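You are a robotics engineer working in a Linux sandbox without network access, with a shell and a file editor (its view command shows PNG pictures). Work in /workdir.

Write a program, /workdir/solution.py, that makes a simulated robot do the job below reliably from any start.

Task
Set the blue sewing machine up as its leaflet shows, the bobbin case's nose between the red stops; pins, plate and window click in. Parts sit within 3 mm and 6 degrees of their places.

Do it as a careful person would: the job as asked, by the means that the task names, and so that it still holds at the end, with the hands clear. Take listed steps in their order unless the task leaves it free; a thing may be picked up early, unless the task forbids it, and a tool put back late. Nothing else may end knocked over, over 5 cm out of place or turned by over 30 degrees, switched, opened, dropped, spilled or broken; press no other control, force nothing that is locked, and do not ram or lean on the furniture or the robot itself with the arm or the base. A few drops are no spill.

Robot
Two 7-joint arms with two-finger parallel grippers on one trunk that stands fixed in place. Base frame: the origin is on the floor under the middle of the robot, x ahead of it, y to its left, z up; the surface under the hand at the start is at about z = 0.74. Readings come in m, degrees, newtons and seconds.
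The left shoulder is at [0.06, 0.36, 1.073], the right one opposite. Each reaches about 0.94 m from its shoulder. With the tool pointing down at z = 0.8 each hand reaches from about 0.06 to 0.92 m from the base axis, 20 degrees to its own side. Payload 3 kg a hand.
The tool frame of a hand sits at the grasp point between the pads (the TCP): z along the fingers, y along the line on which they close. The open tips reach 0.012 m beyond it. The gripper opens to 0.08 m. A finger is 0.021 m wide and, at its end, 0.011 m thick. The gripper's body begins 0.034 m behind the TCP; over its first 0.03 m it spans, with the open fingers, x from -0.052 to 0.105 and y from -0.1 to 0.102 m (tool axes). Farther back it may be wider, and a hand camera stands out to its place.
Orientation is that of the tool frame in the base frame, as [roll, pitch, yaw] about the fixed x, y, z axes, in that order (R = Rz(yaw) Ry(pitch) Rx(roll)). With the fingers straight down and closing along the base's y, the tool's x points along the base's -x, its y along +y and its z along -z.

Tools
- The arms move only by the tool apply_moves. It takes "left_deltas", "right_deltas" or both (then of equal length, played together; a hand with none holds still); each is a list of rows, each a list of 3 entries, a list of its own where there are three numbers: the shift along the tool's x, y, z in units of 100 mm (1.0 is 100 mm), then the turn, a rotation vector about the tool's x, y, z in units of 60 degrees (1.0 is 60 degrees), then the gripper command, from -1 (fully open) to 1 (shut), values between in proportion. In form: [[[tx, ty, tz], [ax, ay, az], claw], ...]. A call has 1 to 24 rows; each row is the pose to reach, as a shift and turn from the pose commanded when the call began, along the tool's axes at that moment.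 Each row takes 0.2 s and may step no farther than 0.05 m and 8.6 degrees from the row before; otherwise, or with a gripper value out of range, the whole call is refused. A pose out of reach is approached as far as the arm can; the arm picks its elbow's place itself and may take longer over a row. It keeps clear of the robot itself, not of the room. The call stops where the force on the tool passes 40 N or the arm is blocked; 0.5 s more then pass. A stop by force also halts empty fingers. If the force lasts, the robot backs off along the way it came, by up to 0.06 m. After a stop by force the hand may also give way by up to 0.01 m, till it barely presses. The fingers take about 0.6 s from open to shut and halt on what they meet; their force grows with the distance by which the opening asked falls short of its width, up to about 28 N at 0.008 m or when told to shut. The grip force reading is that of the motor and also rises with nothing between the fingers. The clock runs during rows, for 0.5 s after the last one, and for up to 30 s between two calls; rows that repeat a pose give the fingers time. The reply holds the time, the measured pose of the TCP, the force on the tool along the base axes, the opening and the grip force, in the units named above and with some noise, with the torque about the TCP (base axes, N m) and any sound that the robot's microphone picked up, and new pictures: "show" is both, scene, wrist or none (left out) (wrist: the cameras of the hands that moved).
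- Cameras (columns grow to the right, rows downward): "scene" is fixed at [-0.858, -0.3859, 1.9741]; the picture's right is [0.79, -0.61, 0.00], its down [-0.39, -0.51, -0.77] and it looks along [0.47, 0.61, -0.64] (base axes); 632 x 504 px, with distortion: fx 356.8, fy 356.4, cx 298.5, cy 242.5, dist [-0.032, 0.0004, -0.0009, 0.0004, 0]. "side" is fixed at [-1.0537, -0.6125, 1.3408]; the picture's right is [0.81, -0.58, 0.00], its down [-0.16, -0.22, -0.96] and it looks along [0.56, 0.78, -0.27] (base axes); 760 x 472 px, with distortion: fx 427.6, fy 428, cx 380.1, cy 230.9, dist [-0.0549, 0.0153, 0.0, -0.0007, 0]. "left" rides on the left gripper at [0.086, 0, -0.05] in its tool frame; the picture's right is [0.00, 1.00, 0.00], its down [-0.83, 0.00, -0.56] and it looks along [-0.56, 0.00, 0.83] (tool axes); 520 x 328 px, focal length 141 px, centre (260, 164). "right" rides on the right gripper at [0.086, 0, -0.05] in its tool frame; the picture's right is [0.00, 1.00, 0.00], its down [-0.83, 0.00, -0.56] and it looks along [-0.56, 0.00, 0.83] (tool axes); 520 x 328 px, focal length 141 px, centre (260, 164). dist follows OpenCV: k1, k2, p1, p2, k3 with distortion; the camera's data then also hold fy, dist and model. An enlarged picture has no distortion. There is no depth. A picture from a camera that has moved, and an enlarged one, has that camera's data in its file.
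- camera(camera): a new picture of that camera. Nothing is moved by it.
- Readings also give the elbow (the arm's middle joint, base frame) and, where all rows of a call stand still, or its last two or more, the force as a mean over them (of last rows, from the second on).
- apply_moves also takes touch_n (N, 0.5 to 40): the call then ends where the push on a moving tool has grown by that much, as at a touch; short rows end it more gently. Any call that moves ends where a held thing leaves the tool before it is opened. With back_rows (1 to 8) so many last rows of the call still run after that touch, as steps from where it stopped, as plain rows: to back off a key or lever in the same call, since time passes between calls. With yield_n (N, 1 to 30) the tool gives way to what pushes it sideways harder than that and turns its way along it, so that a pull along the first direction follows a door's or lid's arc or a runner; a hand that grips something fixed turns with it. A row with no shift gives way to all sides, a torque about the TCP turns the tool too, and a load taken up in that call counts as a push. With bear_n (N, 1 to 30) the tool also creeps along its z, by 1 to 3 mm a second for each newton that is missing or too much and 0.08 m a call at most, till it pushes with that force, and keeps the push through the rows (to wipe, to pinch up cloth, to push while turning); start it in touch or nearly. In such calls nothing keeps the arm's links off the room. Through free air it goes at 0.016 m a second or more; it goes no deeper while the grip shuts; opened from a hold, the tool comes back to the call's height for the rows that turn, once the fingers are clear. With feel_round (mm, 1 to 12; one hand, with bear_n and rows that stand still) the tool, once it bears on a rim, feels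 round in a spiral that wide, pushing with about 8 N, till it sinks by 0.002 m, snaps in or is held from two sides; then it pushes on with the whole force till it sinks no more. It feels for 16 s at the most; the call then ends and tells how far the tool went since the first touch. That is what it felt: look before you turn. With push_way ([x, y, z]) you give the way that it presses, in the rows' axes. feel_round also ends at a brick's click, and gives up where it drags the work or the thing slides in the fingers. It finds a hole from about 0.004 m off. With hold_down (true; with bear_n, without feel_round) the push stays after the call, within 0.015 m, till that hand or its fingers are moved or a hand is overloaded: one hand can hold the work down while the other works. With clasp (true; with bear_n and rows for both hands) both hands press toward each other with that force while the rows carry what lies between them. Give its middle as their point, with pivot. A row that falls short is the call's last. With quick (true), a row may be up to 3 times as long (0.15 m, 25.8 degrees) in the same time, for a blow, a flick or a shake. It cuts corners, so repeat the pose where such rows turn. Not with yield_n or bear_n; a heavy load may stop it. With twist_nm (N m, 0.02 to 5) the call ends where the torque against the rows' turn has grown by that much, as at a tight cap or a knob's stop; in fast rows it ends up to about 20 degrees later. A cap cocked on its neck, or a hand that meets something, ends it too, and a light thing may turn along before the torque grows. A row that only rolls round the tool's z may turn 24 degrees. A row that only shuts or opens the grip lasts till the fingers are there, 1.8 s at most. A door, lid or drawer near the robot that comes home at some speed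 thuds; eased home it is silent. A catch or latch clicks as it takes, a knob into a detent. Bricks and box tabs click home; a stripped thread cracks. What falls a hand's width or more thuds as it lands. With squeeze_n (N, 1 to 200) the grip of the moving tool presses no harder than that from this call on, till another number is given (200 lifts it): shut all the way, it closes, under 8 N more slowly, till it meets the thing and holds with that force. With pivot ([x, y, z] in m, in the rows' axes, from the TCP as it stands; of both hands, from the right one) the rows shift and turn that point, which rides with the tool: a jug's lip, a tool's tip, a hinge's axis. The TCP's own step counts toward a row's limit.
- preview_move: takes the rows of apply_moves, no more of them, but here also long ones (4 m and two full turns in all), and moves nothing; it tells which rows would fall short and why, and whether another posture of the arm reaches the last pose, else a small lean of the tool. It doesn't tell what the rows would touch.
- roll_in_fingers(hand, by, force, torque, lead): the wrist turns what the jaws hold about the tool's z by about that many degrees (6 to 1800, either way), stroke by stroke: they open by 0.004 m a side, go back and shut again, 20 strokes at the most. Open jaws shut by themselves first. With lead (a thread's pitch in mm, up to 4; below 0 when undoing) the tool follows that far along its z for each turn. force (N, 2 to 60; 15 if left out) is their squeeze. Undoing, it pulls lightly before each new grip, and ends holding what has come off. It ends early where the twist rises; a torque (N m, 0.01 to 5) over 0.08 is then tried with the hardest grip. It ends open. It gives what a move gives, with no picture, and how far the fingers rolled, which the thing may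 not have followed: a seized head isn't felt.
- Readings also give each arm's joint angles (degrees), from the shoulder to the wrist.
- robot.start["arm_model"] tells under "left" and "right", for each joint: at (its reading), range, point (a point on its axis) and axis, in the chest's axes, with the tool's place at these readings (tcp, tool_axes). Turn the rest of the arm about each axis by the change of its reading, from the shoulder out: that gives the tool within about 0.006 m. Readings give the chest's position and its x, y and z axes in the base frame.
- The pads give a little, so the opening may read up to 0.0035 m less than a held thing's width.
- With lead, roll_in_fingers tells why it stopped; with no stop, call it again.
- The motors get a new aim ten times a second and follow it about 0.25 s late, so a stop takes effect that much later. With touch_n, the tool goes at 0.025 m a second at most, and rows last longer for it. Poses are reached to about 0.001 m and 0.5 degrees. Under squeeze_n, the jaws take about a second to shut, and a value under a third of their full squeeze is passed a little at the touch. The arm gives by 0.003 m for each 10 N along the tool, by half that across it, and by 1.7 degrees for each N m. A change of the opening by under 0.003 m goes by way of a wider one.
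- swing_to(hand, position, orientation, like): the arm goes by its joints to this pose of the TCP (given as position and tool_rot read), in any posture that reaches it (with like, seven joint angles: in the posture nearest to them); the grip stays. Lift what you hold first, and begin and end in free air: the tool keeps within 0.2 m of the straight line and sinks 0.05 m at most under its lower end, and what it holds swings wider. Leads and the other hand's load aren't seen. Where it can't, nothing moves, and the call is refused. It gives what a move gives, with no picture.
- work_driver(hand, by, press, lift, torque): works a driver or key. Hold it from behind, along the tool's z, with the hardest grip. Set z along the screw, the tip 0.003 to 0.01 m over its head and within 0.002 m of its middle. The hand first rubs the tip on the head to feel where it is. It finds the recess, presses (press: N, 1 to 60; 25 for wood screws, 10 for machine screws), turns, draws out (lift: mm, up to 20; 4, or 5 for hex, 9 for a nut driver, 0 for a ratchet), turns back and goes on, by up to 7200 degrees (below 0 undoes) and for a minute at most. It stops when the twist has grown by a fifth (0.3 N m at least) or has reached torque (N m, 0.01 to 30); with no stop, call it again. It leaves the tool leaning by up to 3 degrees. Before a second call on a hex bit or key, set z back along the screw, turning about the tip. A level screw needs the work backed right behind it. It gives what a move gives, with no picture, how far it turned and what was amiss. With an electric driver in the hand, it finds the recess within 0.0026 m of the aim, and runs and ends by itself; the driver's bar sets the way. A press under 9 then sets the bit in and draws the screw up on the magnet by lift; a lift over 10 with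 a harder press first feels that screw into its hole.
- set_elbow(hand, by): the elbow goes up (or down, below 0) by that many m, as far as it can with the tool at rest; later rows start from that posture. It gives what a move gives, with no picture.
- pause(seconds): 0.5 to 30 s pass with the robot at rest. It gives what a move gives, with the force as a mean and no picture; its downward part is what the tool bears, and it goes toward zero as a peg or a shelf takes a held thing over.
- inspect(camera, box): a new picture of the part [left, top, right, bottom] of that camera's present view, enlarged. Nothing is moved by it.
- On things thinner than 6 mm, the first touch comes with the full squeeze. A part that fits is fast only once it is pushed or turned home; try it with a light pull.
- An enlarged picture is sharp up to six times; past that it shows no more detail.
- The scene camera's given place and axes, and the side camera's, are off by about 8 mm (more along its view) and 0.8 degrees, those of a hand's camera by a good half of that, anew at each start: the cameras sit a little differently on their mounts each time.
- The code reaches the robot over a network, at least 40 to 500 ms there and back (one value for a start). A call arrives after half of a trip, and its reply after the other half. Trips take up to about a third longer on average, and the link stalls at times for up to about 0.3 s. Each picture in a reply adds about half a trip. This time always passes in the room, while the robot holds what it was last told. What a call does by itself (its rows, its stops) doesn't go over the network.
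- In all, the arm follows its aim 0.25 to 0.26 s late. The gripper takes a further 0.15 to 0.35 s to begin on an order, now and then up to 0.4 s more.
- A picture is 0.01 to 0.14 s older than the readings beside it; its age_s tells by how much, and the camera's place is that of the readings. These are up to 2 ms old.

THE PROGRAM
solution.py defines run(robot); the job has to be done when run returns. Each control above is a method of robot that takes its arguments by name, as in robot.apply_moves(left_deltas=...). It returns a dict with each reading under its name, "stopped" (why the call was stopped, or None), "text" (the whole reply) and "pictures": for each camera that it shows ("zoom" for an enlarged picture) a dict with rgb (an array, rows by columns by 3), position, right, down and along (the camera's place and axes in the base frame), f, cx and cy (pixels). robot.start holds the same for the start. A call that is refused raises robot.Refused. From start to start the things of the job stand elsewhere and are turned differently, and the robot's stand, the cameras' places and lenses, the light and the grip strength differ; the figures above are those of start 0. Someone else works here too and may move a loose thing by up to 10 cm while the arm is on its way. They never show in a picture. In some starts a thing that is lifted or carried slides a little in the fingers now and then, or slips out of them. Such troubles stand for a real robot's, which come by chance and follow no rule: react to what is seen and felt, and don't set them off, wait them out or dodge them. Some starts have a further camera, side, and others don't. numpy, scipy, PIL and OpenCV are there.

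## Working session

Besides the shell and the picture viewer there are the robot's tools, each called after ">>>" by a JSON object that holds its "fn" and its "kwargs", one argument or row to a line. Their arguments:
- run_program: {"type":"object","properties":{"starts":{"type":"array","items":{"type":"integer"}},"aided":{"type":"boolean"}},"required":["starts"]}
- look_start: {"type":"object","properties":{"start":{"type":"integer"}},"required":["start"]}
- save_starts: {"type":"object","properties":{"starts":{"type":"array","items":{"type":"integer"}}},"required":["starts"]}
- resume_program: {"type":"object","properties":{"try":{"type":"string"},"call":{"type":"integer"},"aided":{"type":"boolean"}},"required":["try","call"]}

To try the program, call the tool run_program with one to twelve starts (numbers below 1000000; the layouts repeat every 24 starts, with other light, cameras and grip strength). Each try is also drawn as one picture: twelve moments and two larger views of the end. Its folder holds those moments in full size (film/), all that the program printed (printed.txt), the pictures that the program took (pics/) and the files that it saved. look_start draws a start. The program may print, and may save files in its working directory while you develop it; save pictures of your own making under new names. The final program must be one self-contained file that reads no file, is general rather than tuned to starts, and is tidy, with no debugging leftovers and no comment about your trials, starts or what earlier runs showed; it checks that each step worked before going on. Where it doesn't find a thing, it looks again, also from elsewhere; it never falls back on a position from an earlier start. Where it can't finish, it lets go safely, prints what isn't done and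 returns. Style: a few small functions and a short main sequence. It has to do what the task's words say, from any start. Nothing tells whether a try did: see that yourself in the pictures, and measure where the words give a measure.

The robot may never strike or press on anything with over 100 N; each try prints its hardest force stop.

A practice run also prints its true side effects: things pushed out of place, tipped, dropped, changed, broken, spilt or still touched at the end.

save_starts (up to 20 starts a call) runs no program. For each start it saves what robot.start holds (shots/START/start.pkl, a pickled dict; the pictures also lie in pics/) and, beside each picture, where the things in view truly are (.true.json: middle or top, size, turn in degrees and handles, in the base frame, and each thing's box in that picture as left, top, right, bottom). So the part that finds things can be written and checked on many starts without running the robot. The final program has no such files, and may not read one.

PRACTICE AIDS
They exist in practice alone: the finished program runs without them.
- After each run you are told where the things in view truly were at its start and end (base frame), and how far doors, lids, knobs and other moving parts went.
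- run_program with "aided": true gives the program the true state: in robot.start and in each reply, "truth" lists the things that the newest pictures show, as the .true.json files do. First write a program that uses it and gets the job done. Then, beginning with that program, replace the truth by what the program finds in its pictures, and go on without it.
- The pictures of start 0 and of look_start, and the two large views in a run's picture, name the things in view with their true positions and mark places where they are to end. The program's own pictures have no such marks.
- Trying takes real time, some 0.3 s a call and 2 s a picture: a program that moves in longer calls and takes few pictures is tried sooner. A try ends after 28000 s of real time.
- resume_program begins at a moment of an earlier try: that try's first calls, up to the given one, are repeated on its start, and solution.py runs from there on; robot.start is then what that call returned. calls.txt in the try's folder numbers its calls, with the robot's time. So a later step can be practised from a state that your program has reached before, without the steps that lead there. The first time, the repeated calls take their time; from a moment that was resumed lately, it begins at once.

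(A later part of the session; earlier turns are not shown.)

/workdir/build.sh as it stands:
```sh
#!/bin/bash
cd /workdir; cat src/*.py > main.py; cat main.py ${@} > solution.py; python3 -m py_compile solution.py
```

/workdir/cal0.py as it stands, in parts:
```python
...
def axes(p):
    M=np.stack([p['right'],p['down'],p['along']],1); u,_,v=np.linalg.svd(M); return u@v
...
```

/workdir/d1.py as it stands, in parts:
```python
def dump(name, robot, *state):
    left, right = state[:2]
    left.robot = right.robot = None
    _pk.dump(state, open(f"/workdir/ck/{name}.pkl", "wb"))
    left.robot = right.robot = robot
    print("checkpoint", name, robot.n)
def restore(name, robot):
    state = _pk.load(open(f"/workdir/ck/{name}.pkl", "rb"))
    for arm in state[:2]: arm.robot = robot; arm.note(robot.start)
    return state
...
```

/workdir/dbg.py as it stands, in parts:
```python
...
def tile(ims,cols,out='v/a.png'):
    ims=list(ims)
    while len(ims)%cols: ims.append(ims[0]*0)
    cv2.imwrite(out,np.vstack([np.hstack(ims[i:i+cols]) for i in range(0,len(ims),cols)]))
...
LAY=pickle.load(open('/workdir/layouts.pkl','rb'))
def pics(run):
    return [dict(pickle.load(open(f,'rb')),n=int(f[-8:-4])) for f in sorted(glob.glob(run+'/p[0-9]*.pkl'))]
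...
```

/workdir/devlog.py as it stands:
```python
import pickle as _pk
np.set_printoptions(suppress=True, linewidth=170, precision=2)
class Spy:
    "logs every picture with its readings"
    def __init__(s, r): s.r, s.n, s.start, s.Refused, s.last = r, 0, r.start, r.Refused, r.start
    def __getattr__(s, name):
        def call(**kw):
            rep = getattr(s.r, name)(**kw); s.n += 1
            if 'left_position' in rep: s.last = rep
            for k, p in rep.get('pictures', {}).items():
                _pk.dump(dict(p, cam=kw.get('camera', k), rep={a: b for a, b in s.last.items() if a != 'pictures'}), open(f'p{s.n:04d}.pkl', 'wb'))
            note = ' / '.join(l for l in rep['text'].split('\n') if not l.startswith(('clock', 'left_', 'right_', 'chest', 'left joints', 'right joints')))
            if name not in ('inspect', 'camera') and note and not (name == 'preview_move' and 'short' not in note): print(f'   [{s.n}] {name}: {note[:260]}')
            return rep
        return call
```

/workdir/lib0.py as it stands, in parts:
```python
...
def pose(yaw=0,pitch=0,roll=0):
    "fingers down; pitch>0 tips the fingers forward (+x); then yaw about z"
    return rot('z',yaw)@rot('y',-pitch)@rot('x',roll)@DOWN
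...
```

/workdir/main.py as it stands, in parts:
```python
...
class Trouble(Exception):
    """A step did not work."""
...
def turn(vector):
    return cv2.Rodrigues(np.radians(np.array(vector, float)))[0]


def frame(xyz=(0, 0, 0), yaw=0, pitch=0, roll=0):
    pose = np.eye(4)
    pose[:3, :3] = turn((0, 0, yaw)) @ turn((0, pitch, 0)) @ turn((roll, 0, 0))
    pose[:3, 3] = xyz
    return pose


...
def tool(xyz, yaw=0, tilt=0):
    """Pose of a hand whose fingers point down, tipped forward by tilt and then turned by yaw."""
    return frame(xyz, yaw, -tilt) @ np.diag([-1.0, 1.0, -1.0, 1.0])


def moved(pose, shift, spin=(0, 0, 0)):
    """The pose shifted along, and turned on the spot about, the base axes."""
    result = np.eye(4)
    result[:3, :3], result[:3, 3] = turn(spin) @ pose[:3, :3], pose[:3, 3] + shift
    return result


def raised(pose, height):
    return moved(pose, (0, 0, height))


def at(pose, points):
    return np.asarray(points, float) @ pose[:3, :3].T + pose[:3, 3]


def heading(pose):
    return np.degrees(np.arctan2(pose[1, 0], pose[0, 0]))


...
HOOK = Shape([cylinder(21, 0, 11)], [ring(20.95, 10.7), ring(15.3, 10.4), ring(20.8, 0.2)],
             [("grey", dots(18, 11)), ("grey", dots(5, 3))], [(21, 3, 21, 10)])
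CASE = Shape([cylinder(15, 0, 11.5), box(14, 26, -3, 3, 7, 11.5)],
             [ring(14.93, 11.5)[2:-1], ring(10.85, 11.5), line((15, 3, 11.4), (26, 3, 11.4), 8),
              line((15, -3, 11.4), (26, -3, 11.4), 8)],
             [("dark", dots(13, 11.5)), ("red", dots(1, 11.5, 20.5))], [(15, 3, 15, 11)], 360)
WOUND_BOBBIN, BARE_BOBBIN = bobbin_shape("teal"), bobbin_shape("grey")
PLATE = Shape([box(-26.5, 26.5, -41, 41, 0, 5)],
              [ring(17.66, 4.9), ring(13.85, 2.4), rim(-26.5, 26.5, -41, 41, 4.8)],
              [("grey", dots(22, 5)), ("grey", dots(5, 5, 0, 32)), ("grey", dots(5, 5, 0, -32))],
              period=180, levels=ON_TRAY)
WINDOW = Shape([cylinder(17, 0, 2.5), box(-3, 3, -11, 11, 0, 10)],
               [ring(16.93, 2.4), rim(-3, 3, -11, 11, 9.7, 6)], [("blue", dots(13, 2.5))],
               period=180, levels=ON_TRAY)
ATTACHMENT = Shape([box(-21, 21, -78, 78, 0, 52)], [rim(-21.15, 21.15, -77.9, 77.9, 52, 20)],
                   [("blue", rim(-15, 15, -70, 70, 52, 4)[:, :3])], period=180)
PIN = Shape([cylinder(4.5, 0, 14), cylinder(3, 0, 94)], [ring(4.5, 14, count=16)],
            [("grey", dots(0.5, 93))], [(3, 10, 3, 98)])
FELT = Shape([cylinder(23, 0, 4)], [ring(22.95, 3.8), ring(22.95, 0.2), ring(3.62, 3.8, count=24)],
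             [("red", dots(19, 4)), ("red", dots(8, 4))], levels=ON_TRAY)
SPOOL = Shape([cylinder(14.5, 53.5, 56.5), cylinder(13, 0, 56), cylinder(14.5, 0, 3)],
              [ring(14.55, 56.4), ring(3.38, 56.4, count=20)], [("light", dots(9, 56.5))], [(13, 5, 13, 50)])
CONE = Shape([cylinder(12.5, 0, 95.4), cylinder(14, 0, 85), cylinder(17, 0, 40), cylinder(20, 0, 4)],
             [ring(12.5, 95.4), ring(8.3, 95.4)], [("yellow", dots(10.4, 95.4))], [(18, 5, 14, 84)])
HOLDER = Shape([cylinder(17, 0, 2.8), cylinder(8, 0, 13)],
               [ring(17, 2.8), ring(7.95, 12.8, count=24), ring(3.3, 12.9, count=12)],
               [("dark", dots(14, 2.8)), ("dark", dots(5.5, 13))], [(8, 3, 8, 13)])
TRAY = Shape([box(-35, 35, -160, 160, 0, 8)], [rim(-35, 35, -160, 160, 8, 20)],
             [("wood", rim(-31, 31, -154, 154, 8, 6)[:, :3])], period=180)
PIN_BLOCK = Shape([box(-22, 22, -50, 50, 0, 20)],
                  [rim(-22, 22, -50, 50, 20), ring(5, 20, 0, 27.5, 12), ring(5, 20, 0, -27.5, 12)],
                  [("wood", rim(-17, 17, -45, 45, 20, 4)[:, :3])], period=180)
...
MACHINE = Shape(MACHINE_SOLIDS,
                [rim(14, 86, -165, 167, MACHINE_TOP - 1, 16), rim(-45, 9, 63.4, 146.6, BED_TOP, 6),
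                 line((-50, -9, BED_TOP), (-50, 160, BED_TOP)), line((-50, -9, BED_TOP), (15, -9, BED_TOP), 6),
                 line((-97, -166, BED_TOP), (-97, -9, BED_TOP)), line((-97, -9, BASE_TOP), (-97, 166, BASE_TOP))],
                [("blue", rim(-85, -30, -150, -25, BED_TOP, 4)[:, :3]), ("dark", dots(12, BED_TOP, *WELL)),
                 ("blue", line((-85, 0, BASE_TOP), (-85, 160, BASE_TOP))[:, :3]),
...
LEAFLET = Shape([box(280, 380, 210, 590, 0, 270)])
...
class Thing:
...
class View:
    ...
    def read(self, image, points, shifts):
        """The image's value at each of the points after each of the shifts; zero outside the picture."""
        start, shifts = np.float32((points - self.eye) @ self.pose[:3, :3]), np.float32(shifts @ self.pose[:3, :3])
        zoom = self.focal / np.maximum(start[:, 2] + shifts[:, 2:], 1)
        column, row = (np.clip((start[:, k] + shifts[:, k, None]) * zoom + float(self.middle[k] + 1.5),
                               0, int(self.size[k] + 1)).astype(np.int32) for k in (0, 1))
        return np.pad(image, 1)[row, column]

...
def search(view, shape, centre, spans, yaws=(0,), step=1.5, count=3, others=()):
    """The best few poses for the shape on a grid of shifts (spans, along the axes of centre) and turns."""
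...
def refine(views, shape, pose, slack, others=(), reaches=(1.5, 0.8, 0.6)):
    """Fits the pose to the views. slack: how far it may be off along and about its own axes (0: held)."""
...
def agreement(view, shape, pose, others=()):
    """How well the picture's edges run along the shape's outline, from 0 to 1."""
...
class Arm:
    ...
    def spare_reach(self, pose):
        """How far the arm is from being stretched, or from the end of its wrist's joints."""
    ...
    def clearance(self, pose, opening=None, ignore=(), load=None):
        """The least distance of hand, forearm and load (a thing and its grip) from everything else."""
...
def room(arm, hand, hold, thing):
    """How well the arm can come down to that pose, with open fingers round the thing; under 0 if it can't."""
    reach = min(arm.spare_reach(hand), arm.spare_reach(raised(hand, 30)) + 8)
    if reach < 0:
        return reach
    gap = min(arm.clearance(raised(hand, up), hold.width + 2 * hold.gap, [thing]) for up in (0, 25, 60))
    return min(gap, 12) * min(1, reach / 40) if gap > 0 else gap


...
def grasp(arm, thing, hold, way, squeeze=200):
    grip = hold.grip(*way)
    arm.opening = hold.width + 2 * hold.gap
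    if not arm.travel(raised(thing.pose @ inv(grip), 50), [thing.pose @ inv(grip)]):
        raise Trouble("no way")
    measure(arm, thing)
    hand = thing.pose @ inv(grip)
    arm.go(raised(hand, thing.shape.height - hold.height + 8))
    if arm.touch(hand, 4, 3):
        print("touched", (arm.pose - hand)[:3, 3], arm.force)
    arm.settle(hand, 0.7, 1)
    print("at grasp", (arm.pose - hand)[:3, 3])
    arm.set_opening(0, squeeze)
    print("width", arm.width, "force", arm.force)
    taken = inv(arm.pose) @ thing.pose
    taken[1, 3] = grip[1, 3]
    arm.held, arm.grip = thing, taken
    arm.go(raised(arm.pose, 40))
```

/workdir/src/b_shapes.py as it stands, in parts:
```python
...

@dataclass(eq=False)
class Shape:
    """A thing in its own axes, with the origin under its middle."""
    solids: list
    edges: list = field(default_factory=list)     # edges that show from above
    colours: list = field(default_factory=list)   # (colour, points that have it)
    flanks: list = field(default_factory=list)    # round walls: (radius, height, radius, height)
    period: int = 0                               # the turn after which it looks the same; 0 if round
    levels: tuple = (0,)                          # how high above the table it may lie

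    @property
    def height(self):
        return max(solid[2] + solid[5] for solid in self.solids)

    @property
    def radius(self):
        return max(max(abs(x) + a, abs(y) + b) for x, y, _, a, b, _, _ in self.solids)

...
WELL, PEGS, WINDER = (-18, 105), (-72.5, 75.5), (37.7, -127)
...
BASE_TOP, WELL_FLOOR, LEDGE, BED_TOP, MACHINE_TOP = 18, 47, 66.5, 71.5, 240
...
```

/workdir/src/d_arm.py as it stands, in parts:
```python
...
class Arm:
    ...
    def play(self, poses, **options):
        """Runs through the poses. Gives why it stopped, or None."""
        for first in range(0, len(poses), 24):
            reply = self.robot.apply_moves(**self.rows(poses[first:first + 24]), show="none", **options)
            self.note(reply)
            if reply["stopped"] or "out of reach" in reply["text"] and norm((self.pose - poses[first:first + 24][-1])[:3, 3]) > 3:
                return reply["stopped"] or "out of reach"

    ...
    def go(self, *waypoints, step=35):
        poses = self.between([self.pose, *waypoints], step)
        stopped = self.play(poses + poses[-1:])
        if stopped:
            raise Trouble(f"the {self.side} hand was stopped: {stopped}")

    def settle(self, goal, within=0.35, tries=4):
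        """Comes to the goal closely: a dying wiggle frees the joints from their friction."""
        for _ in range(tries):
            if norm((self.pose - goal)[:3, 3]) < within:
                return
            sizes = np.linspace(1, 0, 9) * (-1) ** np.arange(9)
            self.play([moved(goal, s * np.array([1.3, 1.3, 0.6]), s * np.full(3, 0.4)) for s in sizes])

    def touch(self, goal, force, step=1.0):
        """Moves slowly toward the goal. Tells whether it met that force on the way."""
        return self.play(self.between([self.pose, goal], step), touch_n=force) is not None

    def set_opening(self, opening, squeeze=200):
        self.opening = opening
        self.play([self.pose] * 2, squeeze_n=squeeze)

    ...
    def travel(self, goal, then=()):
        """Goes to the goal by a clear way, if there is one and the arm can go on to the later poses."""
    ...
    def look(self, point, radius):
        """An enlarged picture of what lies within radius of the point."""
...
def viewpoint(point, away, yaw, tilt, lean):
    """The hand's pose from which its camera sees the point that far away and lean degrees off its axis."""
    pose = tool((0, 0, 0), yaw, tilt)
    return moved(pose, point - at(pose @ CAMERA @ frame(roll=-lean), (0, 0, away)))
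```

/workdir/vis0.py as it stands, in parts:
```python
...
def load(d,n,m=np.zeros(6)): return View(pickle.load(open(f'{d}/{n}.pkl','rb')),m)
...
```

```bash
cd /workdir && python3 - <<'E'
from dbg import *
for k in range(24):
    m,th=LAY[k]; m=np.array(m)*1000
    s=f'{k:2d} M{m.round()} '
    for t in th:
        c=np.array(t['centre'][:2])*1000-m
        nm={'rotary hook':'hk','bobbin case':'cs','wound bobbin':'wb','bare bobbin':'bb','flat-bed attachment':'at','sewing cone':'co','thread spool':'sp','spool holder':'ho','hook plate':'pl','spool pin':'pi'}.get(t['name'])
        if nm in('at','co','sp','pl','pi','cs'): s+=f"{nm}({c[0]:.0f},{c[1]:.0f}{(','+str(int(t['yaw']))) if nm in('at','pl','cs') else ''}) "
    print(s)
E
cat t8.py | head -50
```

```text
 0 M[ 658. -200.] cs(-90,371,163) at(154,463,92) co(146,598) sp(54,215) pl(32,515,-90) pi(179,302) pi(182,247) 
 1 M[ 658. -300.] cs(-58,331,-67) at(129,510,-87) co(-104,588) sp(173,171) pl(38,554,-91) pi(114,346) pi(117,291) 
 2 M[ 658. -200.] cs(-101,328,-54) at(155,557,57) co(-97,598) sp(-144,191) pl(40,532,-91) pi(175,281) pi(161,228) 
 3 M[ 658. -150.] cs(-81,214,-169) at(-123,457,88) co(169,541) sp(20,220) pl(17,539,-87) pi(127,279) pi(153,231) 
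 4 M[ 658. -200.] cs(-92,324,124) at(125,510,-94) co(-96,599) sp(132,141) pl(31,514,-91) pi(133,332) pi(133,277) 
 5 M[ 708. -250.] cs(-98,370,-162) at(151,505,102) co(-118,505) sp(-9,237) pl(36,558,-94) pi(128,302) pi(133,248) 
 6 M[ 758. -150.] cs(-110,365,-49) at(147,488,-73) co(-92,582) sp(-61,208) pl(40,514,-98) pi(136,341) pi(126,287) 
 7 M[ 708. -200.] cs(-128,374,-53) at(135,516,101) co(-139,438) sp(50,205) pl(36,520,-95) pi(143,366) pi(121,315) 
 8 M[ 658. -150.] cs(-22,311,-41) at(156,544,84) co(-125,425) sp(-24,251) pl(55,515,-90) pi(157,354) pi(148,300) 
 9 M[ 658. -200.] cs(-95,339,-74) at(142,476,64) co(-27,613) sp(-156,170) pl(31,488,-91) pi(151,336) pi(170,284) 
10 M[ 708. -150.] cs(-96,215,84) at(96,553,87) co(-62,616) sp(-141,291) pl(19,545,-90) pi(134,337) pi(127,282) 
11 M[ 658. -200.] cs(-37,263,38) at(141,558,-96) co(162,422) sp(75,269) pl(18,558,-81) pi(160,344) pi(151,290) 
12 M[ 708. -200.] cs(52,232,-90) at(146,496,108) co(-71,606) sp(149,105) pl(38,519,-91) pi(154,344) pi(144,290) 
13 M[ 658. -250.] cs(-101,345,12) at(145,501,-88) co(-142,471) sp(-132,225) pl(46,465,-96) pi(142,297) pi(146,242) 
14 M[ 708. -250.] cs(-73,297,-93) at(149,515,-80) co(-59,593) sp(140,385) pl(49,523,-92) pi(187,272) 
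15 M[ 658. -300.] cs(-93,333,-20) at(142,456,85) co(-69,558) sp(77,233) pl(52,541,-97) pi(163,336) pi(159,282) 
16 M[ 658. -250.] cs(-78,304,-51) at(144,451,-89) co(-61,215) sp(161,160) pl(38,533,-90) pi(134,290) pi(133,235) 
17 M[ 658. -300.] cs(9,254,177) at(163,515,-71) co(-62,611) sp(149,170) pl(59,549,-95) pi(137,330) pi(137,275) 
18 M[ 658. -250.] cs(-93,341,111) at(126,532,-96) co(-122,516) sp(151,114) pl(34,481,-94) pi(117,318) pi(120,263) 
19 M[ 658. -300.] cs(-39,370,-148) at(128,494,93) co(-134,440) sp(-126,249) pl(39,479,-90) pi(119,303) pi(138,251) 
20 M[ 658. -200.] cs(-62,356,-47) at(141,512,-103) co(-61,561) sp(-73,270) pl(32,542,-85) pi(130,327) pi(128,272) 
21 M[ 658. -300.] cs(-77,304,-73) at(129,479,-87) co(-84,227) sp(137,351) pl(34,537,-94) pi(150,228) pi(171,177) 
22 M[ 708. -200.] cs(-99,271,-160) at(136,493,-83) co(-46,588) sp(-159,187) pl(44,484,-93) pi(158,297) pi(143,244) 
23 M[ 758. -200.] cs(-128,219,-77) at(146,523,-115) co(-146,608) sp(-96,349) pl(8,545,-83) pi(147,323) pi(122,274) 
from dbg import *
res={}
for s in (1,3,4,5,6,7,8,9):
    P=pics(f'runs/010_start{s}'); T=frame((*LAY[s][0]*1000,740))
    R=[p for p in P if p['cam']=='right'][1:]
    Lf=[p for p in P if p['cam']=='left'][4:]
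    felts=[np.array(t['centre'])*1000-(0,0,2) for t in LAY[s][1] if t['name']=='spool felt']
    v0=View(Lf[0],np.zeros(6)); F=frame(min(felts,key=lambda f:norm(v0.project(f)-(260,164))))
    Lf=[p for p in Lf if norm(View(p,np.zeros(6)).project(F[:3,3])-(260,164))<120]
    for key,ps,shape,T0 in (('R',R,MACHINE_HOLES,T),('L',Lf,FELT,F)):
      for mode in (0,1,2,3):
        vs=[View(p,np.zeros(6)) for p in ps]
        for v,p in zip(vs,ps):
            t=tcp(p)@CAMERA; d=turn_vector(v.stated@inv(t))
            if mode: v.stated=moved(tcp(p),0,d*(0,0,1,.5)[mode])@CAMERA; v.remount(np.zeros(6))
        m,pose,e=fit_mount(vs,shape,T0)
        res.setdefault((key,mode),[]).append([*(pose[:3,3]-T0[:3,3]),heading(pose),e])
for k,r in res.items(): print(k,'mean',np.mean(r,0).round(3).tolist(),'sd',np.std(r,0))
```

```bash
cd /workdir && cat > sim.py <<'E'
"offline layouts for the planner"
from dbg import *
import main
S0=pickle.load(open('/workdir/shots/0/start.pkl','rb'))
class Fake: start=S0
NM={'rotary hook':('hook',HOOK),'bobbin case':('case',CASE),'wound bobbin':('wound',WOUND_BOBBIN),'bare bobbin':('bare',BARE_BOBBIN),'flat-bed attachment':('attachment',ATTACHMENT),'sewing cone':('cone',CONE),'thread spool':('spool',SPOOL),'spool holder':('holder',HOLDER),'hook plate':('plate',PLATE),'spool pin':('pin',PIN),'spool felt':('felt',FELT),'bobbin window':('window',WINDOW)}
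def world(k):
    m,th=LAY[k]; M=frame((*np.array(m)*1000,740))
    things=[Thing('machine',MACHINE,M),Thing('leaflet',LEAFLET,M)]; T={t.name:t for t in things}
    for t in th:
        n,s=NM[t['name']]
        if n in T: n+='2'
        c=np.array(t['centre'][:2])*1000; P=frame((*c,t['foot_top_z'][0]*1000),t['yaw']+90)
        if s is CASE: P=P@frame((-5.5,0,0)) 
        T[n]=Thing(n,s,P); things.append(T[n])
    p=T['plate'].pose
    T['tray']=Thing('tray',TRAY,frame(p[:3,3]-(0,0,13)-90*p[:3,1]*np.sign(p[1,1]),heading(p))); things.append(T['tray'])
    a=T['pin'].pose
    T['block']=Thing('block',PIN_BLOCK,a@frame((0,-27.5,-6)) if 'pin2' not in T else frame((a[:3,3]+T['pin2'].pose[:3,3])/2-(0,0,6),heading(a))); things.append(T['block'])
    return Arm(Fake,'left',things),Arm(Fake,'right',things),T
E
cat > t11.py <<'E'
from sim import *
l,r,T=world(0); print(T['case'].pose[:3,3],heading(T['case'].pose))
for k in (1,4,12,16,17,18):
    l,r,T=world(k); sp=T['spool']
    for arm in (l,r):
        res=[]
        for yaw,tilt,h,roll in product(range(0,360,15),range(-80,81,10),(30,48),(-15,0,15)):
            hand=sp.pose@frame((0,0,h))@frame(yaw=yaw,roll=roll)@tool((0,0,0),0,tilt)@frame((0,0,-10))
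            s=arm.spare_reach(hand)+7
            if s>-30:
                c=arm.clearance(hand,40,[sp]); res.append((round(min(s,c),1),round(s),round(c),yaw,tilt,h,roll))
        res.sort(reverse=True); print(k,arm.side,res[:2],[x for x in res if x[-1]==0][:1])
E
python3 t11.py
```

```text
[569.61 176.26 740.  ] -107.00000000000003
1 left [(np.float64(-4.7), -5, -4, 0, -60, 48, 0), (np.float64(-5.3), -4, -5, 0, -80, 48, 0)] [(np.float64(-4.7), -5, -4, 0, -60, 48, 0)]
1 right [(np.float64(-0.1), 4, 0, 330, -30, 48, -15), (np.float64(-0.1), 4, 0, 150, 30, 48, 15)] [(np.float64(-3.5), 7, -4, 0, -60, 48, 0)]
4 left [(np.float64(3.8), 4, 6, 255, 40, 48, 15), (np.float64(3.7), 11, 4, 255, 30, 48, 15)] [(np.float64(0.3), 0, 6, 90, -50, 48, 0)]
4 right [(np.float64(-9.6), 4, -10, 285, 40, 48, 15), (np.float64(-9.6), 4, -10, 105, -40, 48, -15)] [(np.float64(-9.8), -9, -10, 300, 50, 48, 0)]
12 left [(np.float64(-11.9), -9, -12, 315, -70, 48, 15), (np.float64(-12.5), -13, -12, 300, -70, 48, 15)] [(np.float64(-23.2), -9, -23, 315, -60, 48, 0)]
12 right [(np.float64(-11.9), -6, -12, 315, -70, 48, 15), (np.float64(-18.1), -15, -18, 315, -60, 30, 15)] [(np.float64(-21.5), 19, -22, 30, -60, 48, 0)]
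16 left [(np.float64(-0.4), 1, 0, 300, 40, 48, 15), (np.float64(-0.4), 0, 0, 120, -50, 48, -15)] [(np.float64(-0.5), 3, -1, 135, -50, 48, 0)]
16 right [(np.float64(-7.9), 1, -8, 330, 50, 48, 0), (np.float64(-7.9), 1, -8, 150, -50, 48, 0)] [(np.float64(-7.9), 1, -8, 330, 50, 48, 0)]
17 left [(np.float64(0.6), 1, 1, 225, -50, 48, 0), (np.float64(-0.3), 6, 0, 225, -60, 48, 0)] [(np.float64(0.6), 1, 1, 225, -50, 48, 0)]
17 right [(np.float64(3.9), 12, 4, 210, -40, 48, -15), (np.float64(2.6), 31, 3, 210, -30, 48, -15)] [(np.float64(1.1), 9, 1, 225, -40, 48, 0)]
18 left [(np.float64(-11.9), 10, -12, 330, -70, 48, 15), (np.float64(-12.2), 0, -12, 345, -70, 48, 15)] [(np.float64(-13.9), -12, -14, 300, -60, 48, 0)]
18 right [(np.float64(-10.6), 66, -11, 345, -70, 48, 15), (np.float64(-11.9), 32, -12, 330, -70, 48, 15)] [(np.float64(-13.4), -13, -13, 15, 10, 48, 0)]
```

```bash
cd /workdir && cat > t11.py <<'E'
from sim import *
for k in (1,4,12,16,17,18):
    l,r,T=world(k); sp=T['spool']; T['cone'].pose=None
    for arm in (l,r):
      for d in (90,110):
        res=[]
        way=turn((0,0,d))[:,0]
        for yaw,tilt in product(range(0,360,15),range(-60,61,10)):
            H=[moved(sp.pose,way*s)@frame((0,0,93))@tool((0,0,0),yaw,tilt)@frame((0,0,-10)) for s in (-42,0,30)]
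            s=min(arm.spare_reach(h) for h in H)+7
            if s>-10:
                c=min(arm.clearance(h,26,[sp]) for h in H); res.append((int(min(s,c)),round(s),round(c),yaw,tilt))
        res.sort(reverse=True); print(k,arm.side,d,res[:3])
    for dy in (20,40,60,80,100):
        p=moved(sp.pose,(0,dy,0)); res=[]
        for arm,yaw,tilt in product((l,r),range(0,360,15),(-50,-35,-20,0,20,35,50)):
            hand=p@frame((0,0,45))@tool((0,0,0),yaw,tilt)@frame((0,0,-10)); s=arm.spare_reach(hand)
            if s>0: res.append((int(min(s,arm.clearance(hand,40,[sp]))),arm.side,yaw,tilt))
        print('    dy',dy,max(res or [0]),end='')
    print()
E
python3 t11.py
```

```text
1 left 90 []
1 left 110 []
1 right 90 [(-7, -7, 10, 45, 0), (-7, -7, 10, 30, 0), (-7, -7, 3, 90, 0)]
1 right 110 [(-1, -2, 11, 105, 0), (-1, -2, 11, 45, 0), (-1, -2, 9, 60, 0)]
    dy 20 (-7, 'right', 15, -50)    dy 40 (0, 'right', 15, -50)    dy 60 (2, 'right', 15, -35)    dy 80 (4, 'right', 210, 20)    dy 100 (7, 'right', 225, 20)
4 left 90 [(-17, -6, -18, 270, 60), (-17, -6, -18, 90, -60), (-23, 28, -24, 285, 60)]
4 left 110 [(-23, 17, -24, 285, 60), (-30, 39, -31, 300, 60), (-30, 12, -31, 285, 50)]
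4 right 90 [(-6, 5, -7, 180, 0), (-7, 5, -7, 195, 0), (-8, 5, -9, 210, 0)]
4 right 110 [(-8, 15, -8, 180, 0), (-10, 15, -11, 210, 0), (-11, 15, -12, 195, 0)]
    dy 20 (0, 'left', 285, 35)    dy 40 (2, 'left', 285, 35)    dy 60 (3, 'left', 300, 35)    dy 80 (2, 'left', 90, -20)    dy 100 (3, 'left', 300, 20)
12 left 90 []
12 left 110 []
12 right 90 [(-14, -8, -15, 15, -10), (-14, -10, -15, 0, -10), (-24, 23, -25, 15, -20)]
12 right 110 [(-14, -1, -14, 0, -10), (-16, 0, -17, 15, -10), (-16, -4, -17, 345, -10)]
    dy 20 (-29, 'right', 330, -50)    dy 40 (-17, 'left', 315, -50)    dy 60 (-7, 'left', 120, 50)    dy 80 (0, 'left', 120, 50)    dy 100 (3, 'left', 120, 35)
16 left 90 [(-23, 0, -24, 315, 60), (-30, -6, -31, 315, 50), (-31, 15, -31, 330, 60)]
16 left 110 [(-31, 4, -32, 330, 60), (-31, -1, -31, 330, 50), (-32, 6, -33, 180, -50)]
16 right 90 [(-9, -10, 9, 240, 0), (-9, -10, 9, 225, 0), (-9, -10, 9, 210, 0)]
16 right 110 [(0, 0, 10, 240, 0), (0, 0, 10, 225, 0), (0, 0, 10, 210, 0)]
    dy 20 (-5, 'left', 330, 35)    dy 40 (-1, 'left', 330, 35)    dy 60 (2, 'left', 345, 35)    dy 80 (0, 'right', 180, -50)    dy 100 (0, 'right', 180, -50)
17 left 90 [(-22, -4, -22, 45, 60), (-29, 5, -30, 60, 60), (-29, -10, -30, 45, 50)]
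17 left 110 [(-29, -5, -30, 60, 60), (-31, -6, -31, 255, -60), (-31, -6, -31, 75, 60)]
17 right 90 [(3, 16, 3, 315, 0), (3, 16, 3, 300, 0), (3, 16, 3, 285, 0)]
17 right 110 [(8, 22, 8, 315, 0), (8, 22, 8, 300, 0), (8, 22, 8, 285, 0)]
    dy 20 (-2, 'right', 240, -50)    dy 40 (0, 'right', 255, -50)    dy 60 (0, 'right', 255, -35)    dy 80 (1, 'left', 60, 35)    dy 100 (3, 'left', 60, 20)
18 left 90 [(-32, -4, -32, 135, 60), (-33, 0, -34, 150, 60), (-34, 0, -35, 180, 60)]
18 left 110 [(-33, -10, -34, 150, 60), (-34, -10, -35, 180, 60), (-34, -10, -35, 0, -60)]
18 right 90 [(5, 16, 5, 30, 0), (5, 16, 5, 15, 0), (5, 16, 5, 0, 0)]
18 right 110 [(2, 21, 2, 15, 0), (1, 21, 1, 30, 0), (0, 20, 0, 45, 0)]
    dy 20 (-17, 'right', 330, -50)    dy 40 (-9, 'left', 135, 50)    dy 60 (-2, 'left', 135, 35)    dy 80 (-2, 'right', 330, -50)    dy 100 (2, 'left', 150, 35)
```

```bash
cd /workdir && cat > t11.py <<'E'
from sim import *
for k in (1,4,12,16,17,18):
    l,r,T=world(k); sp=T['spool']
    for n in ('pin','pin2','hook','case','wound','plate','window','attachment','felt','felt2'): T[n].pose=None
    for dy in (0,30,60):
      p=moved(sp.pose,(0,dy,0))
      for arm in (l,r):
        res=[]
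        for yaw,tilt,h in product(range(0,360,10),range(-90,91,10),(49,)):
            hand=p@frame((0,0,h))@frame(yaw=yaw)@tool((0,0,0),0,tilt)@frame((0,0,-10))
            s=arm.spare_reach(hand)+7
            if s>-20:
                c=arm.clearance(hand,37,[sp]); res.append((int(min(s,c)),round(s),round(c),yaw,tilt))
        res.sort(reverse=True); print(k,dy,arm.side,res[:3],end=' ')
      print()
E
python3 t11.py
```

```text
1 0 left [(-4, -4, -4, 0, -60), (-4, -4, -4, 0, -80), (-6, -4, -6, 0, -70)] 1 0 right [(-3, 12, -4, 0, -50), (-3, 7, -4, 0, -60), (-6, -1, -6, 0, -70)] 
1 30 left [(6, 6, 18, 0, -50), (2, 3, 2, 350, -70), (1, 2, 12, 350, -60)] 1 30 right [(5, 24, 6, 10, -50), (2, 21, 3, 10, -60), (2, 16, 2, 10, -70)] 
1 60 left [(16, 23, 16, 20, -50), (10, 24, 11, 20, -60), (9, 20, 9, 20, -40)] 1 60 right [(16, 32, 16, 20, -50), (10, 33, 11, 20, -60), (9, 29, 9, 20, -40)] 
4 0 left [(3, 18, 3, 280, 40), (0, 0, 17, 90, -50), (-1, -1, 18, 90, -60)] 4 0 right [(-9, -8, -10, 300, 50), (-9, -8, -10, 120, -50), (-13, 45, -14, 320, 50)] 
4 30 left [(14, 21, 14, 280, 30), (10, 10, 23, 90, -50), (9, 9, 21, 90, -40)] 4 30 right [(-4, 3, -5, 310, 50), (-4, 3, -5, 130, -50), (-9, 7, -10, 310, 40)] 
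4 60 left [(26, 31, 27, 280, 30), (24, 45, 25, 290, 30), (20, 21, 30, 280, 20)] 4 60 right [(0, 12, 0, 140, -50), (0, 8, 0, 140, -60), (0, 1, 0, 140, -70)] 
12 0 left [(-22, -8, -22, 310, -60), (-22, -8, -22, 130, 60), (-22, -10, -22, 320, -60)] 12 0 right [(-20, 19, -21, 30, -60), (-22, 25, -22, 320, -60), (-22, 25, -22, 140, 60)] 
12 30 left [(-13, -1, -13, 300, -50), (-13, -1, -13, 120, 50), (-13, -11, -13, 290, -50)] 12 30 right [(-18, 32, -19, 330, -60), (-18, 32, -19, 150, 60), (-18, -13, -18, 310, -50)] 
12 60 left [(4, 5, 4, 290, -70), (2, 5, 2, 290, -60), (2, 2, 3, 290, -80)] 12 60 right [(-15, 34, -16, 340, -60), (-15, 34, -16, 160, 60), (-17, 44, -17, 350, -60)] 
16 0 left [(-1, 2, -2, 320, 40), (-1, 2, -2, 140, -40), (-1, -1, 11, 130, -60)] 16 0 right [(-7, 1, -8, 330, 50), (-7, 1, -8, 150, -50), (-11, -6, -11, 150, -60)] 
16 30 left [(5, 14, 6, 320, 40), (4, 25, 4, 330, 40), (1, 2, 6, 320, 30)] 16 30 right [(-1, 8, -2, 160, -60), (-3, 12, -4, 340, 50), (-3, 12, -4, 160, -50)] 
16 60 left [(17, 23, 17, 330, 30), (16, 37, 16, 330, 40), (15, 26, 16, 320, 40)] 16 60 right [(6, 20, 7, 170, -50), (6, 20, 6, 170, -60), (0, 18, 0, 350, 40)] 
17 0 left [(5, 6, 6, 230, -50), (0, 0, 3, 220, -70), (0, -1, 13, 220, -60)] 17 0 right [(5, 14, 6, 230, -50), (3, 6, 3, 230, -60), (0, 6, 0, 220, -30)] 
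17 30 left [(6, 20, 7, 60, 40), (5, 12, 6, 50, 40), (4, 28, 5, 60, 50)] 17 30 right [(12, 27, 12, 240, -50), (10, 21, 11, 240, -60), (8, 12, 8, 230, -30)] 
17 60 left [(19, 19, 21, 60, 30), (16, 34, 17, 60, 40), (15, 38, 16, 70, 40)] 17 60 right [(20, 37, 20, 250, -50), (15, 36, 16, 250, -40), (15, 36, 16, 70, 40)] 
18 0 left [(-13, -11, -14, 300, -60), (-14, -11, -15, 120, 60), (-15, -2, -15, 310, -50)] 18 0 right [(-13, -12, -13, 10, 10), (-14, -14, -12, 20, 10), (-15, 4, -15, 310, -50)] 
18 30 left [(1, 1, 5, 300, -70), (1, 1, 4, 300, -60), (-1, -2, 6, 300, -50)] 18 30 right [(-10, -2, -11, 310, -40), (-10, -2, -11, 130, 40), (-10, -11, -4, 310, -50)] 
18 60 left [(5, 17, 6, 130, 40), (3, 3, 19, 300, -40), (3, 3, 6, 120, 40)] 18 60 right [(0, 2, -1, 320, -50), (-5, 7, -5, 320, -40), (-5, 7, -5, 140, 40)] 
```

```bash
cd /workdir && python3 - <<'E'
import re
s=open('src/b_shapes.py').read()
old=s[s.index('@dataclass\nclass Hold'):s.index('@dataclass(eq=False)\nclass Thing')]
new='''@dataclass
class Hold:
    """How a thing is held. A way to do so is a yaw, a tilt and an offset of the hand."""
    width: float
    height: float                 # of the finger tips above the thing's bottom
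    tilts: tuple                  # the best first; below 0 the camera is on the upper side
    yaws: tuple = tuple(range(0, 360, 15))
    offsets: tuple = ((0, 0),)    # of the tips from the thing's middle, in the hand's level axes
    gap: float = 5                # between each open finger and the thing

    def grip(self, yaw, tilt, offset=(0, 0)):
        """The thing's pose in the tool's axes."""
        tips = frame(yaw=yaw) @ tool((*offset, self.height), 0, tilt)
        return inv(tips @ frame((-np.clip(tilt / 4, -6, 6), 0, -12)))


'''
open('src/b_shapes.py','w').write(s.replace(old,new))
s=open('src/d_arm.py').read()
s=s.replace('''    def set_opening(''','''    def feel_round(self, width, force):
        """Bears down and feels round in a spiral until the held thing sinks."""
        self.play([self.pose] * 3, bear_n=force, feel_round=width, push_way=(-self.pose[2, :3]).tolist())

    def set_opening(''')
open('src/d_arm.py','w').write(s)
E
cat > src/f_handle.py <<'E'
# ---------------------------------------------------------------- picking up and putting down

def room(arm, hand, hold, thing, rise):
    """How well the arm can come down to that pose, with open fingers round the thing; under 0 if it can't."""
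    reach = min(arm.spare_reach(hand), arm.spare_reach(raised(hand, rise)) + 3)
    gap = 12
    for up in (0, rise / 2, rise) if reach > 0 else ():
        gap = min(gap, arm.clearance(raised(hand, up), hold.width + 2 * hold.gap, [thing]))
        if gap < 0:
            return gap
    return gap * min(1, reach / 40)


def ways(arm, thing, pose, hold, rise=50):
    """The room for each usable way to hold the thing at that pose."""
    rooms = {way: room(arm, pose @ inv(hold.grip(*way)), hold, thing, rise) * (1 - hold.tilts.index(way[1]) / 20)
             for way in product(hold.yaws, hold.tilts, hold.offsets)}
    return {way: value for way, value in rooms.items() if value > 0}


def pairs(here, there, shape):
    """Ways to take a thing here and to leave it there with one grip, the roomiest first."""
    found = [(a, b) for a, b in product(here, there) if a[1:] == b[1:] and (a[0] - b[0]) % (shape.period or 1) == 0]
    return sorted(found, key=lambda pair: 1 / here[pair[0]] + 1 / there[pair[1]])


def measure(arm, thing, span=10, views=(), others=()):
    """Finds the thing near its noted pose in a close picture. Gives the pictures used, none if it isn't there."""
    shape = thing.shape
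    view = arm.look(at(thing.pose, (0, 0, shape.height / 2)), max(shape.radius, shape.height / 2) + span)
    yaws = (-6, -3, 0, 3, 6) if shape.period else (0,)
    for pose in search(view, shape, thing.pose, (span, span, 0), yaws, 1, 1, others):
        pose = refine([view], shape, pose, (3, 3, 0, 0, 0, 5 * bool(shape.period)), others)
        if views:
            pose = refine([view, *views], shape, pose, (3, 3, 0.5, 0, 0, 5 * bool(shape.period)), others)
        print("measure", thing.name, pose[:3, 3], pose[:3, 3] - thing.pose[:3, 3], round(heading(pose), 1), round(agreement(view, shape, pose, others), 2))
        if agreement(view, shape, pose, others) > 0.5:
            thing.pose = pose
            return [view, *views]
    return []


def grasp(arm, thing, hold, grip):
    """Comes down on the thing from above it, closes the fingers and lifts it."""
    clear = thing.shape.height - hold.height + 8
    views = measure(arm, thing)
    arm.go(raised(thing.pose @ inv(grip), clear + 30))
    measure(arm, thing, 4, views)
    hand = thing.pose @ inv(grip)
    arm.go(raised(hand, clear))
    if arm.touch(hand, 4, 3):
        print("touched", (arm.pose - hand)[:3, 3], arm.force)
    arm.settle(hand, 0.7, 1)
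    print("at grasp", (arm.pose - hand)[:3, 3])
    arm.set_opening(0)
    print("width", arm.width, "force", arm.force)
    arm.held, arm.grip = thing, inv(arm.pose) @ thing.pose
    arm.grip[1, 3] = grip[1, 3]
    arm.go(raised(arm.pose, 40))


def pick(arm, thing, hold, there):
    """Takes the thing in a way that suits one of the ways there. Tells whether the arm could get at it."""
    for way, later in pairs(ways(arm, thing, thing.pose, hold), there, thing.shape)[:4]:
        hand = thing.pose @ inv(hold.grip(*way))
        arm.opening = hold.width + 2 * hold.gap
        if any(arm.travel(raised(hand, thing.shape.height - hold.height + up), [hand]) for up in (110, 70, 40)):
            print("way", way, later)
            thing.pose = thing.pose @ frame(yaw=way[0] - later[0])
            grasp(arm, thing, hold, hold.grip(*later))
            return True
    return False


def above(arm, seat):
    return (arm.held.pose - seat)[2, 3]


def lower(arm, seat, entry, leave):
    """Brings the held thing to entry above its seat, then down to leave; feels for the way in if it catches."""
    if not arm.travel(raised(seat @ inv(arm.grip), entry + 18)):
        raise Trouble("no way")
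    arm.look(at(arm.held.pose, (0, 0, arm.held.shape.height / 2)), max(24, arm.held.shape.radius + 6, arm.held.shape.height / 2 + 10))
    hand = seat @ inv(arm.grip)
    arm.touch(raised(hand, entry), 3, 4)
    arm.settle(raised(hand, entry))
    print("entry", (arm.pose - hand)[:3, 3])
    print("touch", arm.touch(raised(hand, leave - 1), 3), (arm.pose - hand)[:3, 3], arm.force)
    if above(arm, seat) > leave + 2.5:
        arm.feel_round(3, 8)
        print("felt", (arm.pose - hand)[:3, 3], arm.force)


def let_go(arm, pose, gap, rise=40):
    """Opens the fingers by gap a side and draws them up."""
    arm.set_opening(arm.width + 1 + 2 * gap)
    print("opened", arm.width, arm.force)
    arm.held.pose, arm.held = pose, None
    arm.go(raised(arm.pose, rise), step=15)


def press(arm, point, force, yaw=0, tilt=27):
    """Presses on the point with the shut fingers' lowest edge. Gives how far above the point they came to rest."""
    arm.opening = 0
    hand = tool(point, yaw, tilt) @ frame((-10.5 * np.sign(tilt), 0, -12))
    arm.travel(raised(hand, 30))
    arm.touch(raised(hand, 8), 3, 4)
    print("press", arm.touch(raised(hand, -8), force), (arm.pose - hand)[:3, 3], arm.force)
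    height = (arm.pose - hand)[2, 3]
    arm.go(raised(arm.pose, 30))
    return height


E
cat > d2.py <<'E'
def peek(arm, thing, others=()):
    arm.travel(viewpoint(thing.pose[:3, 3], 220, 0, 10, -25))
    p = thing.pose; measure(arm, thing, 6, (), others); thing.pose = p
def run(robot):
    robot = Spy(robot)
    left, right, T = restore('s0_case', robot)
    M = T['machine'].pose
    well = M @ frame((*WELL, WELL_FLOOR))
    seat = raised(well, 6)
    pick(left, T['wound'], Hold(20.4, 7, (27,)), {(0, 27, (0, 0)): 12})
    lower(left, seat, 12, 3)
    let_go(left, seat, 3)
    peek(left, T['wound'], [T['machine']])
    press(left, at(seat, (0, 0, 11.7)), 3)
    dump('s0_wound', robot, left, right, T)
    seat = M @ frame((*WELL, LEDGE))
    pick(left, T['plate'], Hold(26, 3.5, (27,), (0, 180), ((0, 28), (0, -28)), 3), {(0, 27, (0, 28)): 12, (0, 27, (0, -28)): 12})
    lower(left, seat, 8, 3)
    let_go(left, seat, 2)
    peek(left, T['plate'])
    press(left, at(seat, (-20, 0, 5)), 3)
    peek(left, T['plate'])
    dump('s0_plate', robot, left, right, T)
E
./build.sh devlog.py d1.py d2.py
```

```text
(no output)
```

>>> {"fn": "resume_program", "kwargs": {
  "try": "015_start0",
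  "call": 104
}}

```text
start 0: the program ran to its end; ended at 214 s after 52 calls; force stops 0; side effects: none; picture: runs/016_start0/film.png
truly, at the start (base frame, m): rotary hook middle [0.564, 0.068, 0.746], turned -2.0 degrees; bobbin case middle [0.568, 0.171, 0.746], turned 163.0 degrees; wound bobbin middle [0.561, 0.228, 0.746], turned -105.0 degrees; bare bobbin middle [0.564, 0.324, 0.746], turned -115.0 degrees; flat-bed attachment middle [0.812, 0.263, 0.766], turned 92.0 degrees; spool felt middle [0.69, 0.18, 0.755], turned -90.0 degrees; spool felt middle [0.69, 0.11, 0.755], turned -90.0 degrees; sewing cone middle [0.804, 0.398, 0.788], turned 13.0 degrees; thread spool middle [0.712, 0.015, 0.768], turned 77.0 degrees; spool holder middle [0.63, 0.004, 0.746], turned -112.0 degrees; hook plate middle [0.69, 0.315, 0.755], turned -90.0 degrees; bobbin window middle [0.69, 0.235, 0.758], turned -90.0 degrees; spool pin middle [0.837, 0.102, 0.793], turned -86.0 degrees; spool pin middle [0.84, 0.047, 0.793], turned -86.0 degrees; blue sewing machine stitch dial middle [0.665, -0.312, 0.875], turned to 0.0 degrees (shut 0.0, open 240.0); blue sewing machine handwheel middle [0.708, -0.374, 0.925], turned to 0.0 degrees (shut 0.0, open 360.0)
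truly, at the end (base frame, m): rotary hook middle [0.64, -0.095, 0.793], turned -1.0 degrees; bobbin case middle [0.647, -0.095, 0.797], turned -90.0 degrees; wound bobbin middle [0.641, -0.096, 0.8], turned -138.0 degrees; bare bobbin middle [0.564, 0.324, 0.746], turned -115.0 degrees; flat-bed attachment middle [0.812, 0.263, 0.766], turned 92.0 degrees; spool felt middle [0.69, 0.18, 0.755], turned -90.0 degrees; spool felt middle [0.69, 0.11, 0.755], turned -90.0 degrees; sewing cone middle [0.804, 0.398, 0.788], turned 13.0 degrees; thread spool middle [0.712, 0.015, 0.768], turned 77.0 degrees; spool holder middle [0.63, 0.004, 0.746], turned -112.0 degrees; hook plate middle [0.64, -0.095, 0.81], turned -90.0 degrees; bobbin window middle [0.69, 0.235, 0.758], turned -90.0 degrees; spool pin middle [0.837, 0.102, 0.793], turned -86.0 degrees; spool pin middle [0.84, 0.047, 0.793], turned -86.0 degrees; blue sewing machine middle [0.658, -0.199, 0.869], turned -90.0 degrees; blue sewing machine stitch dial middle [0.665, -0.312, 0.875], turned to 0.0 degrees (shut 0.0, open 240.0)
truly, parts that move: blue sewing machine stitch dial turns from 0 (shut) to 240 (open) degrees: 0 at the start, 0 to 0 on the way, 0 at the end; blue sewing machine handwheel turns from 0 (shut) to 360 (open) degrees: 0 at the start, 0 to 0 on the way, 0 at the end
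way (30, 27, (0, 0)) (0, 27, (0, 0))
measure wound [560.56 228.05 740.22] [0.   0.22 0.  ] 30.0 0.98
measure wound [560.71 228.02 740.02] [ 0.15 -0.03 -0.2 ] 30.0 0.74
at grasp [-0.42 -0.07  0.76]
width 19.599999999999998 force [0.02 0.03 0.13]
entry [-0.06 -0.09 12.  ]
touch False [-0.26 -0.49  3.4 ] [-0.1 -0.4  2.3]
opened 26.599999999999998 [-0.57 -0.03  1.82]
measure wound [643.35 -95.57 793.22] [ 3.39 -0.66  0.  ] -0.0 0.84
   [23] apply_moves: stopped in row 11 (left hand): the force on the tool changed by as much as was asked; the commanded pose now lies on the row's line, as far along as the tool got
press True [-0.27 -0.29  0.52] [-0.7 -0.1  0.4]
checkpoint s0_wound 24
way (0, 27, (0, 28)) (0, 27, (0, 28))
measure plate [689.89 314.7  753.22] [-0.08 -0.34  0.  ] 0.0 0.97
measure plate [689.92 314.71 753.24] [0.04 0.01 0.02] 0.0 0.84
at grasp [-0.12 -0.21  0.04]
width 26.0 force [-0.27 -0.16  0.01]
entry [ 0.04 -0.06  8.22]
   [42] apply_moves: stopped in row 5 (left hand): the force on the tool changed by as much as was asked; the commanded pose now lies on the row's line, as far along as the tool got
touch True [-0.06 -0.36  6.22] [0.4 0.4 1.1]
   [43] apply_moves: the left tool went since the first touch: [0.0003, -0.0024, 0.0] / heard: snap / stopped in row 3 (left hand): the held thing left the tool; the commanded pose is now the measured one
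felt [ 0.34 -3.76  3.82] [-0.39 -1.34  7.17]
opened 6.0 [0.06 0.56 0.47]
measure plate [640.71 -95.34 806.72] [ 0.75 -0.42  0.  ] -0.5 0.9
   [50] apply_moves: stopped in row 10 (left hand): the force on the tool changed by as much as was asked; the commanded pose now lies on the row's line, as far along as the tool got
press True [ 0.13 -0.2   0.32] [-0.2  0.5  0.1]
measure plate [640.74 -95.15 806.72] [ 0.78 -0.24  0.  ] -1.7 0.72
checkpoint s0_plate 52
```

```bash
cd /workdir && cat > show.py <<'E'
import sys
from dbg import *
P=pics(sys.argv[1]); sel=[int(a) for a in sys.argv[2:]]
P=[p for p in P if not sel or p['n'] in sel]
ims=[]
for p in P:
    im=cv2.resize(p['rgb'][::-1,::-1,::-1],(520,328)); cv2.putText(im,f"{p['n']} {p['cam']}",(3,14),0,.5,(0,255,255),1); ims.append(im)
tile(ims,3 if len(ims)>2 else len(ims))
E
python3 show.py runs/016_start0
```

```text
(no output)
```

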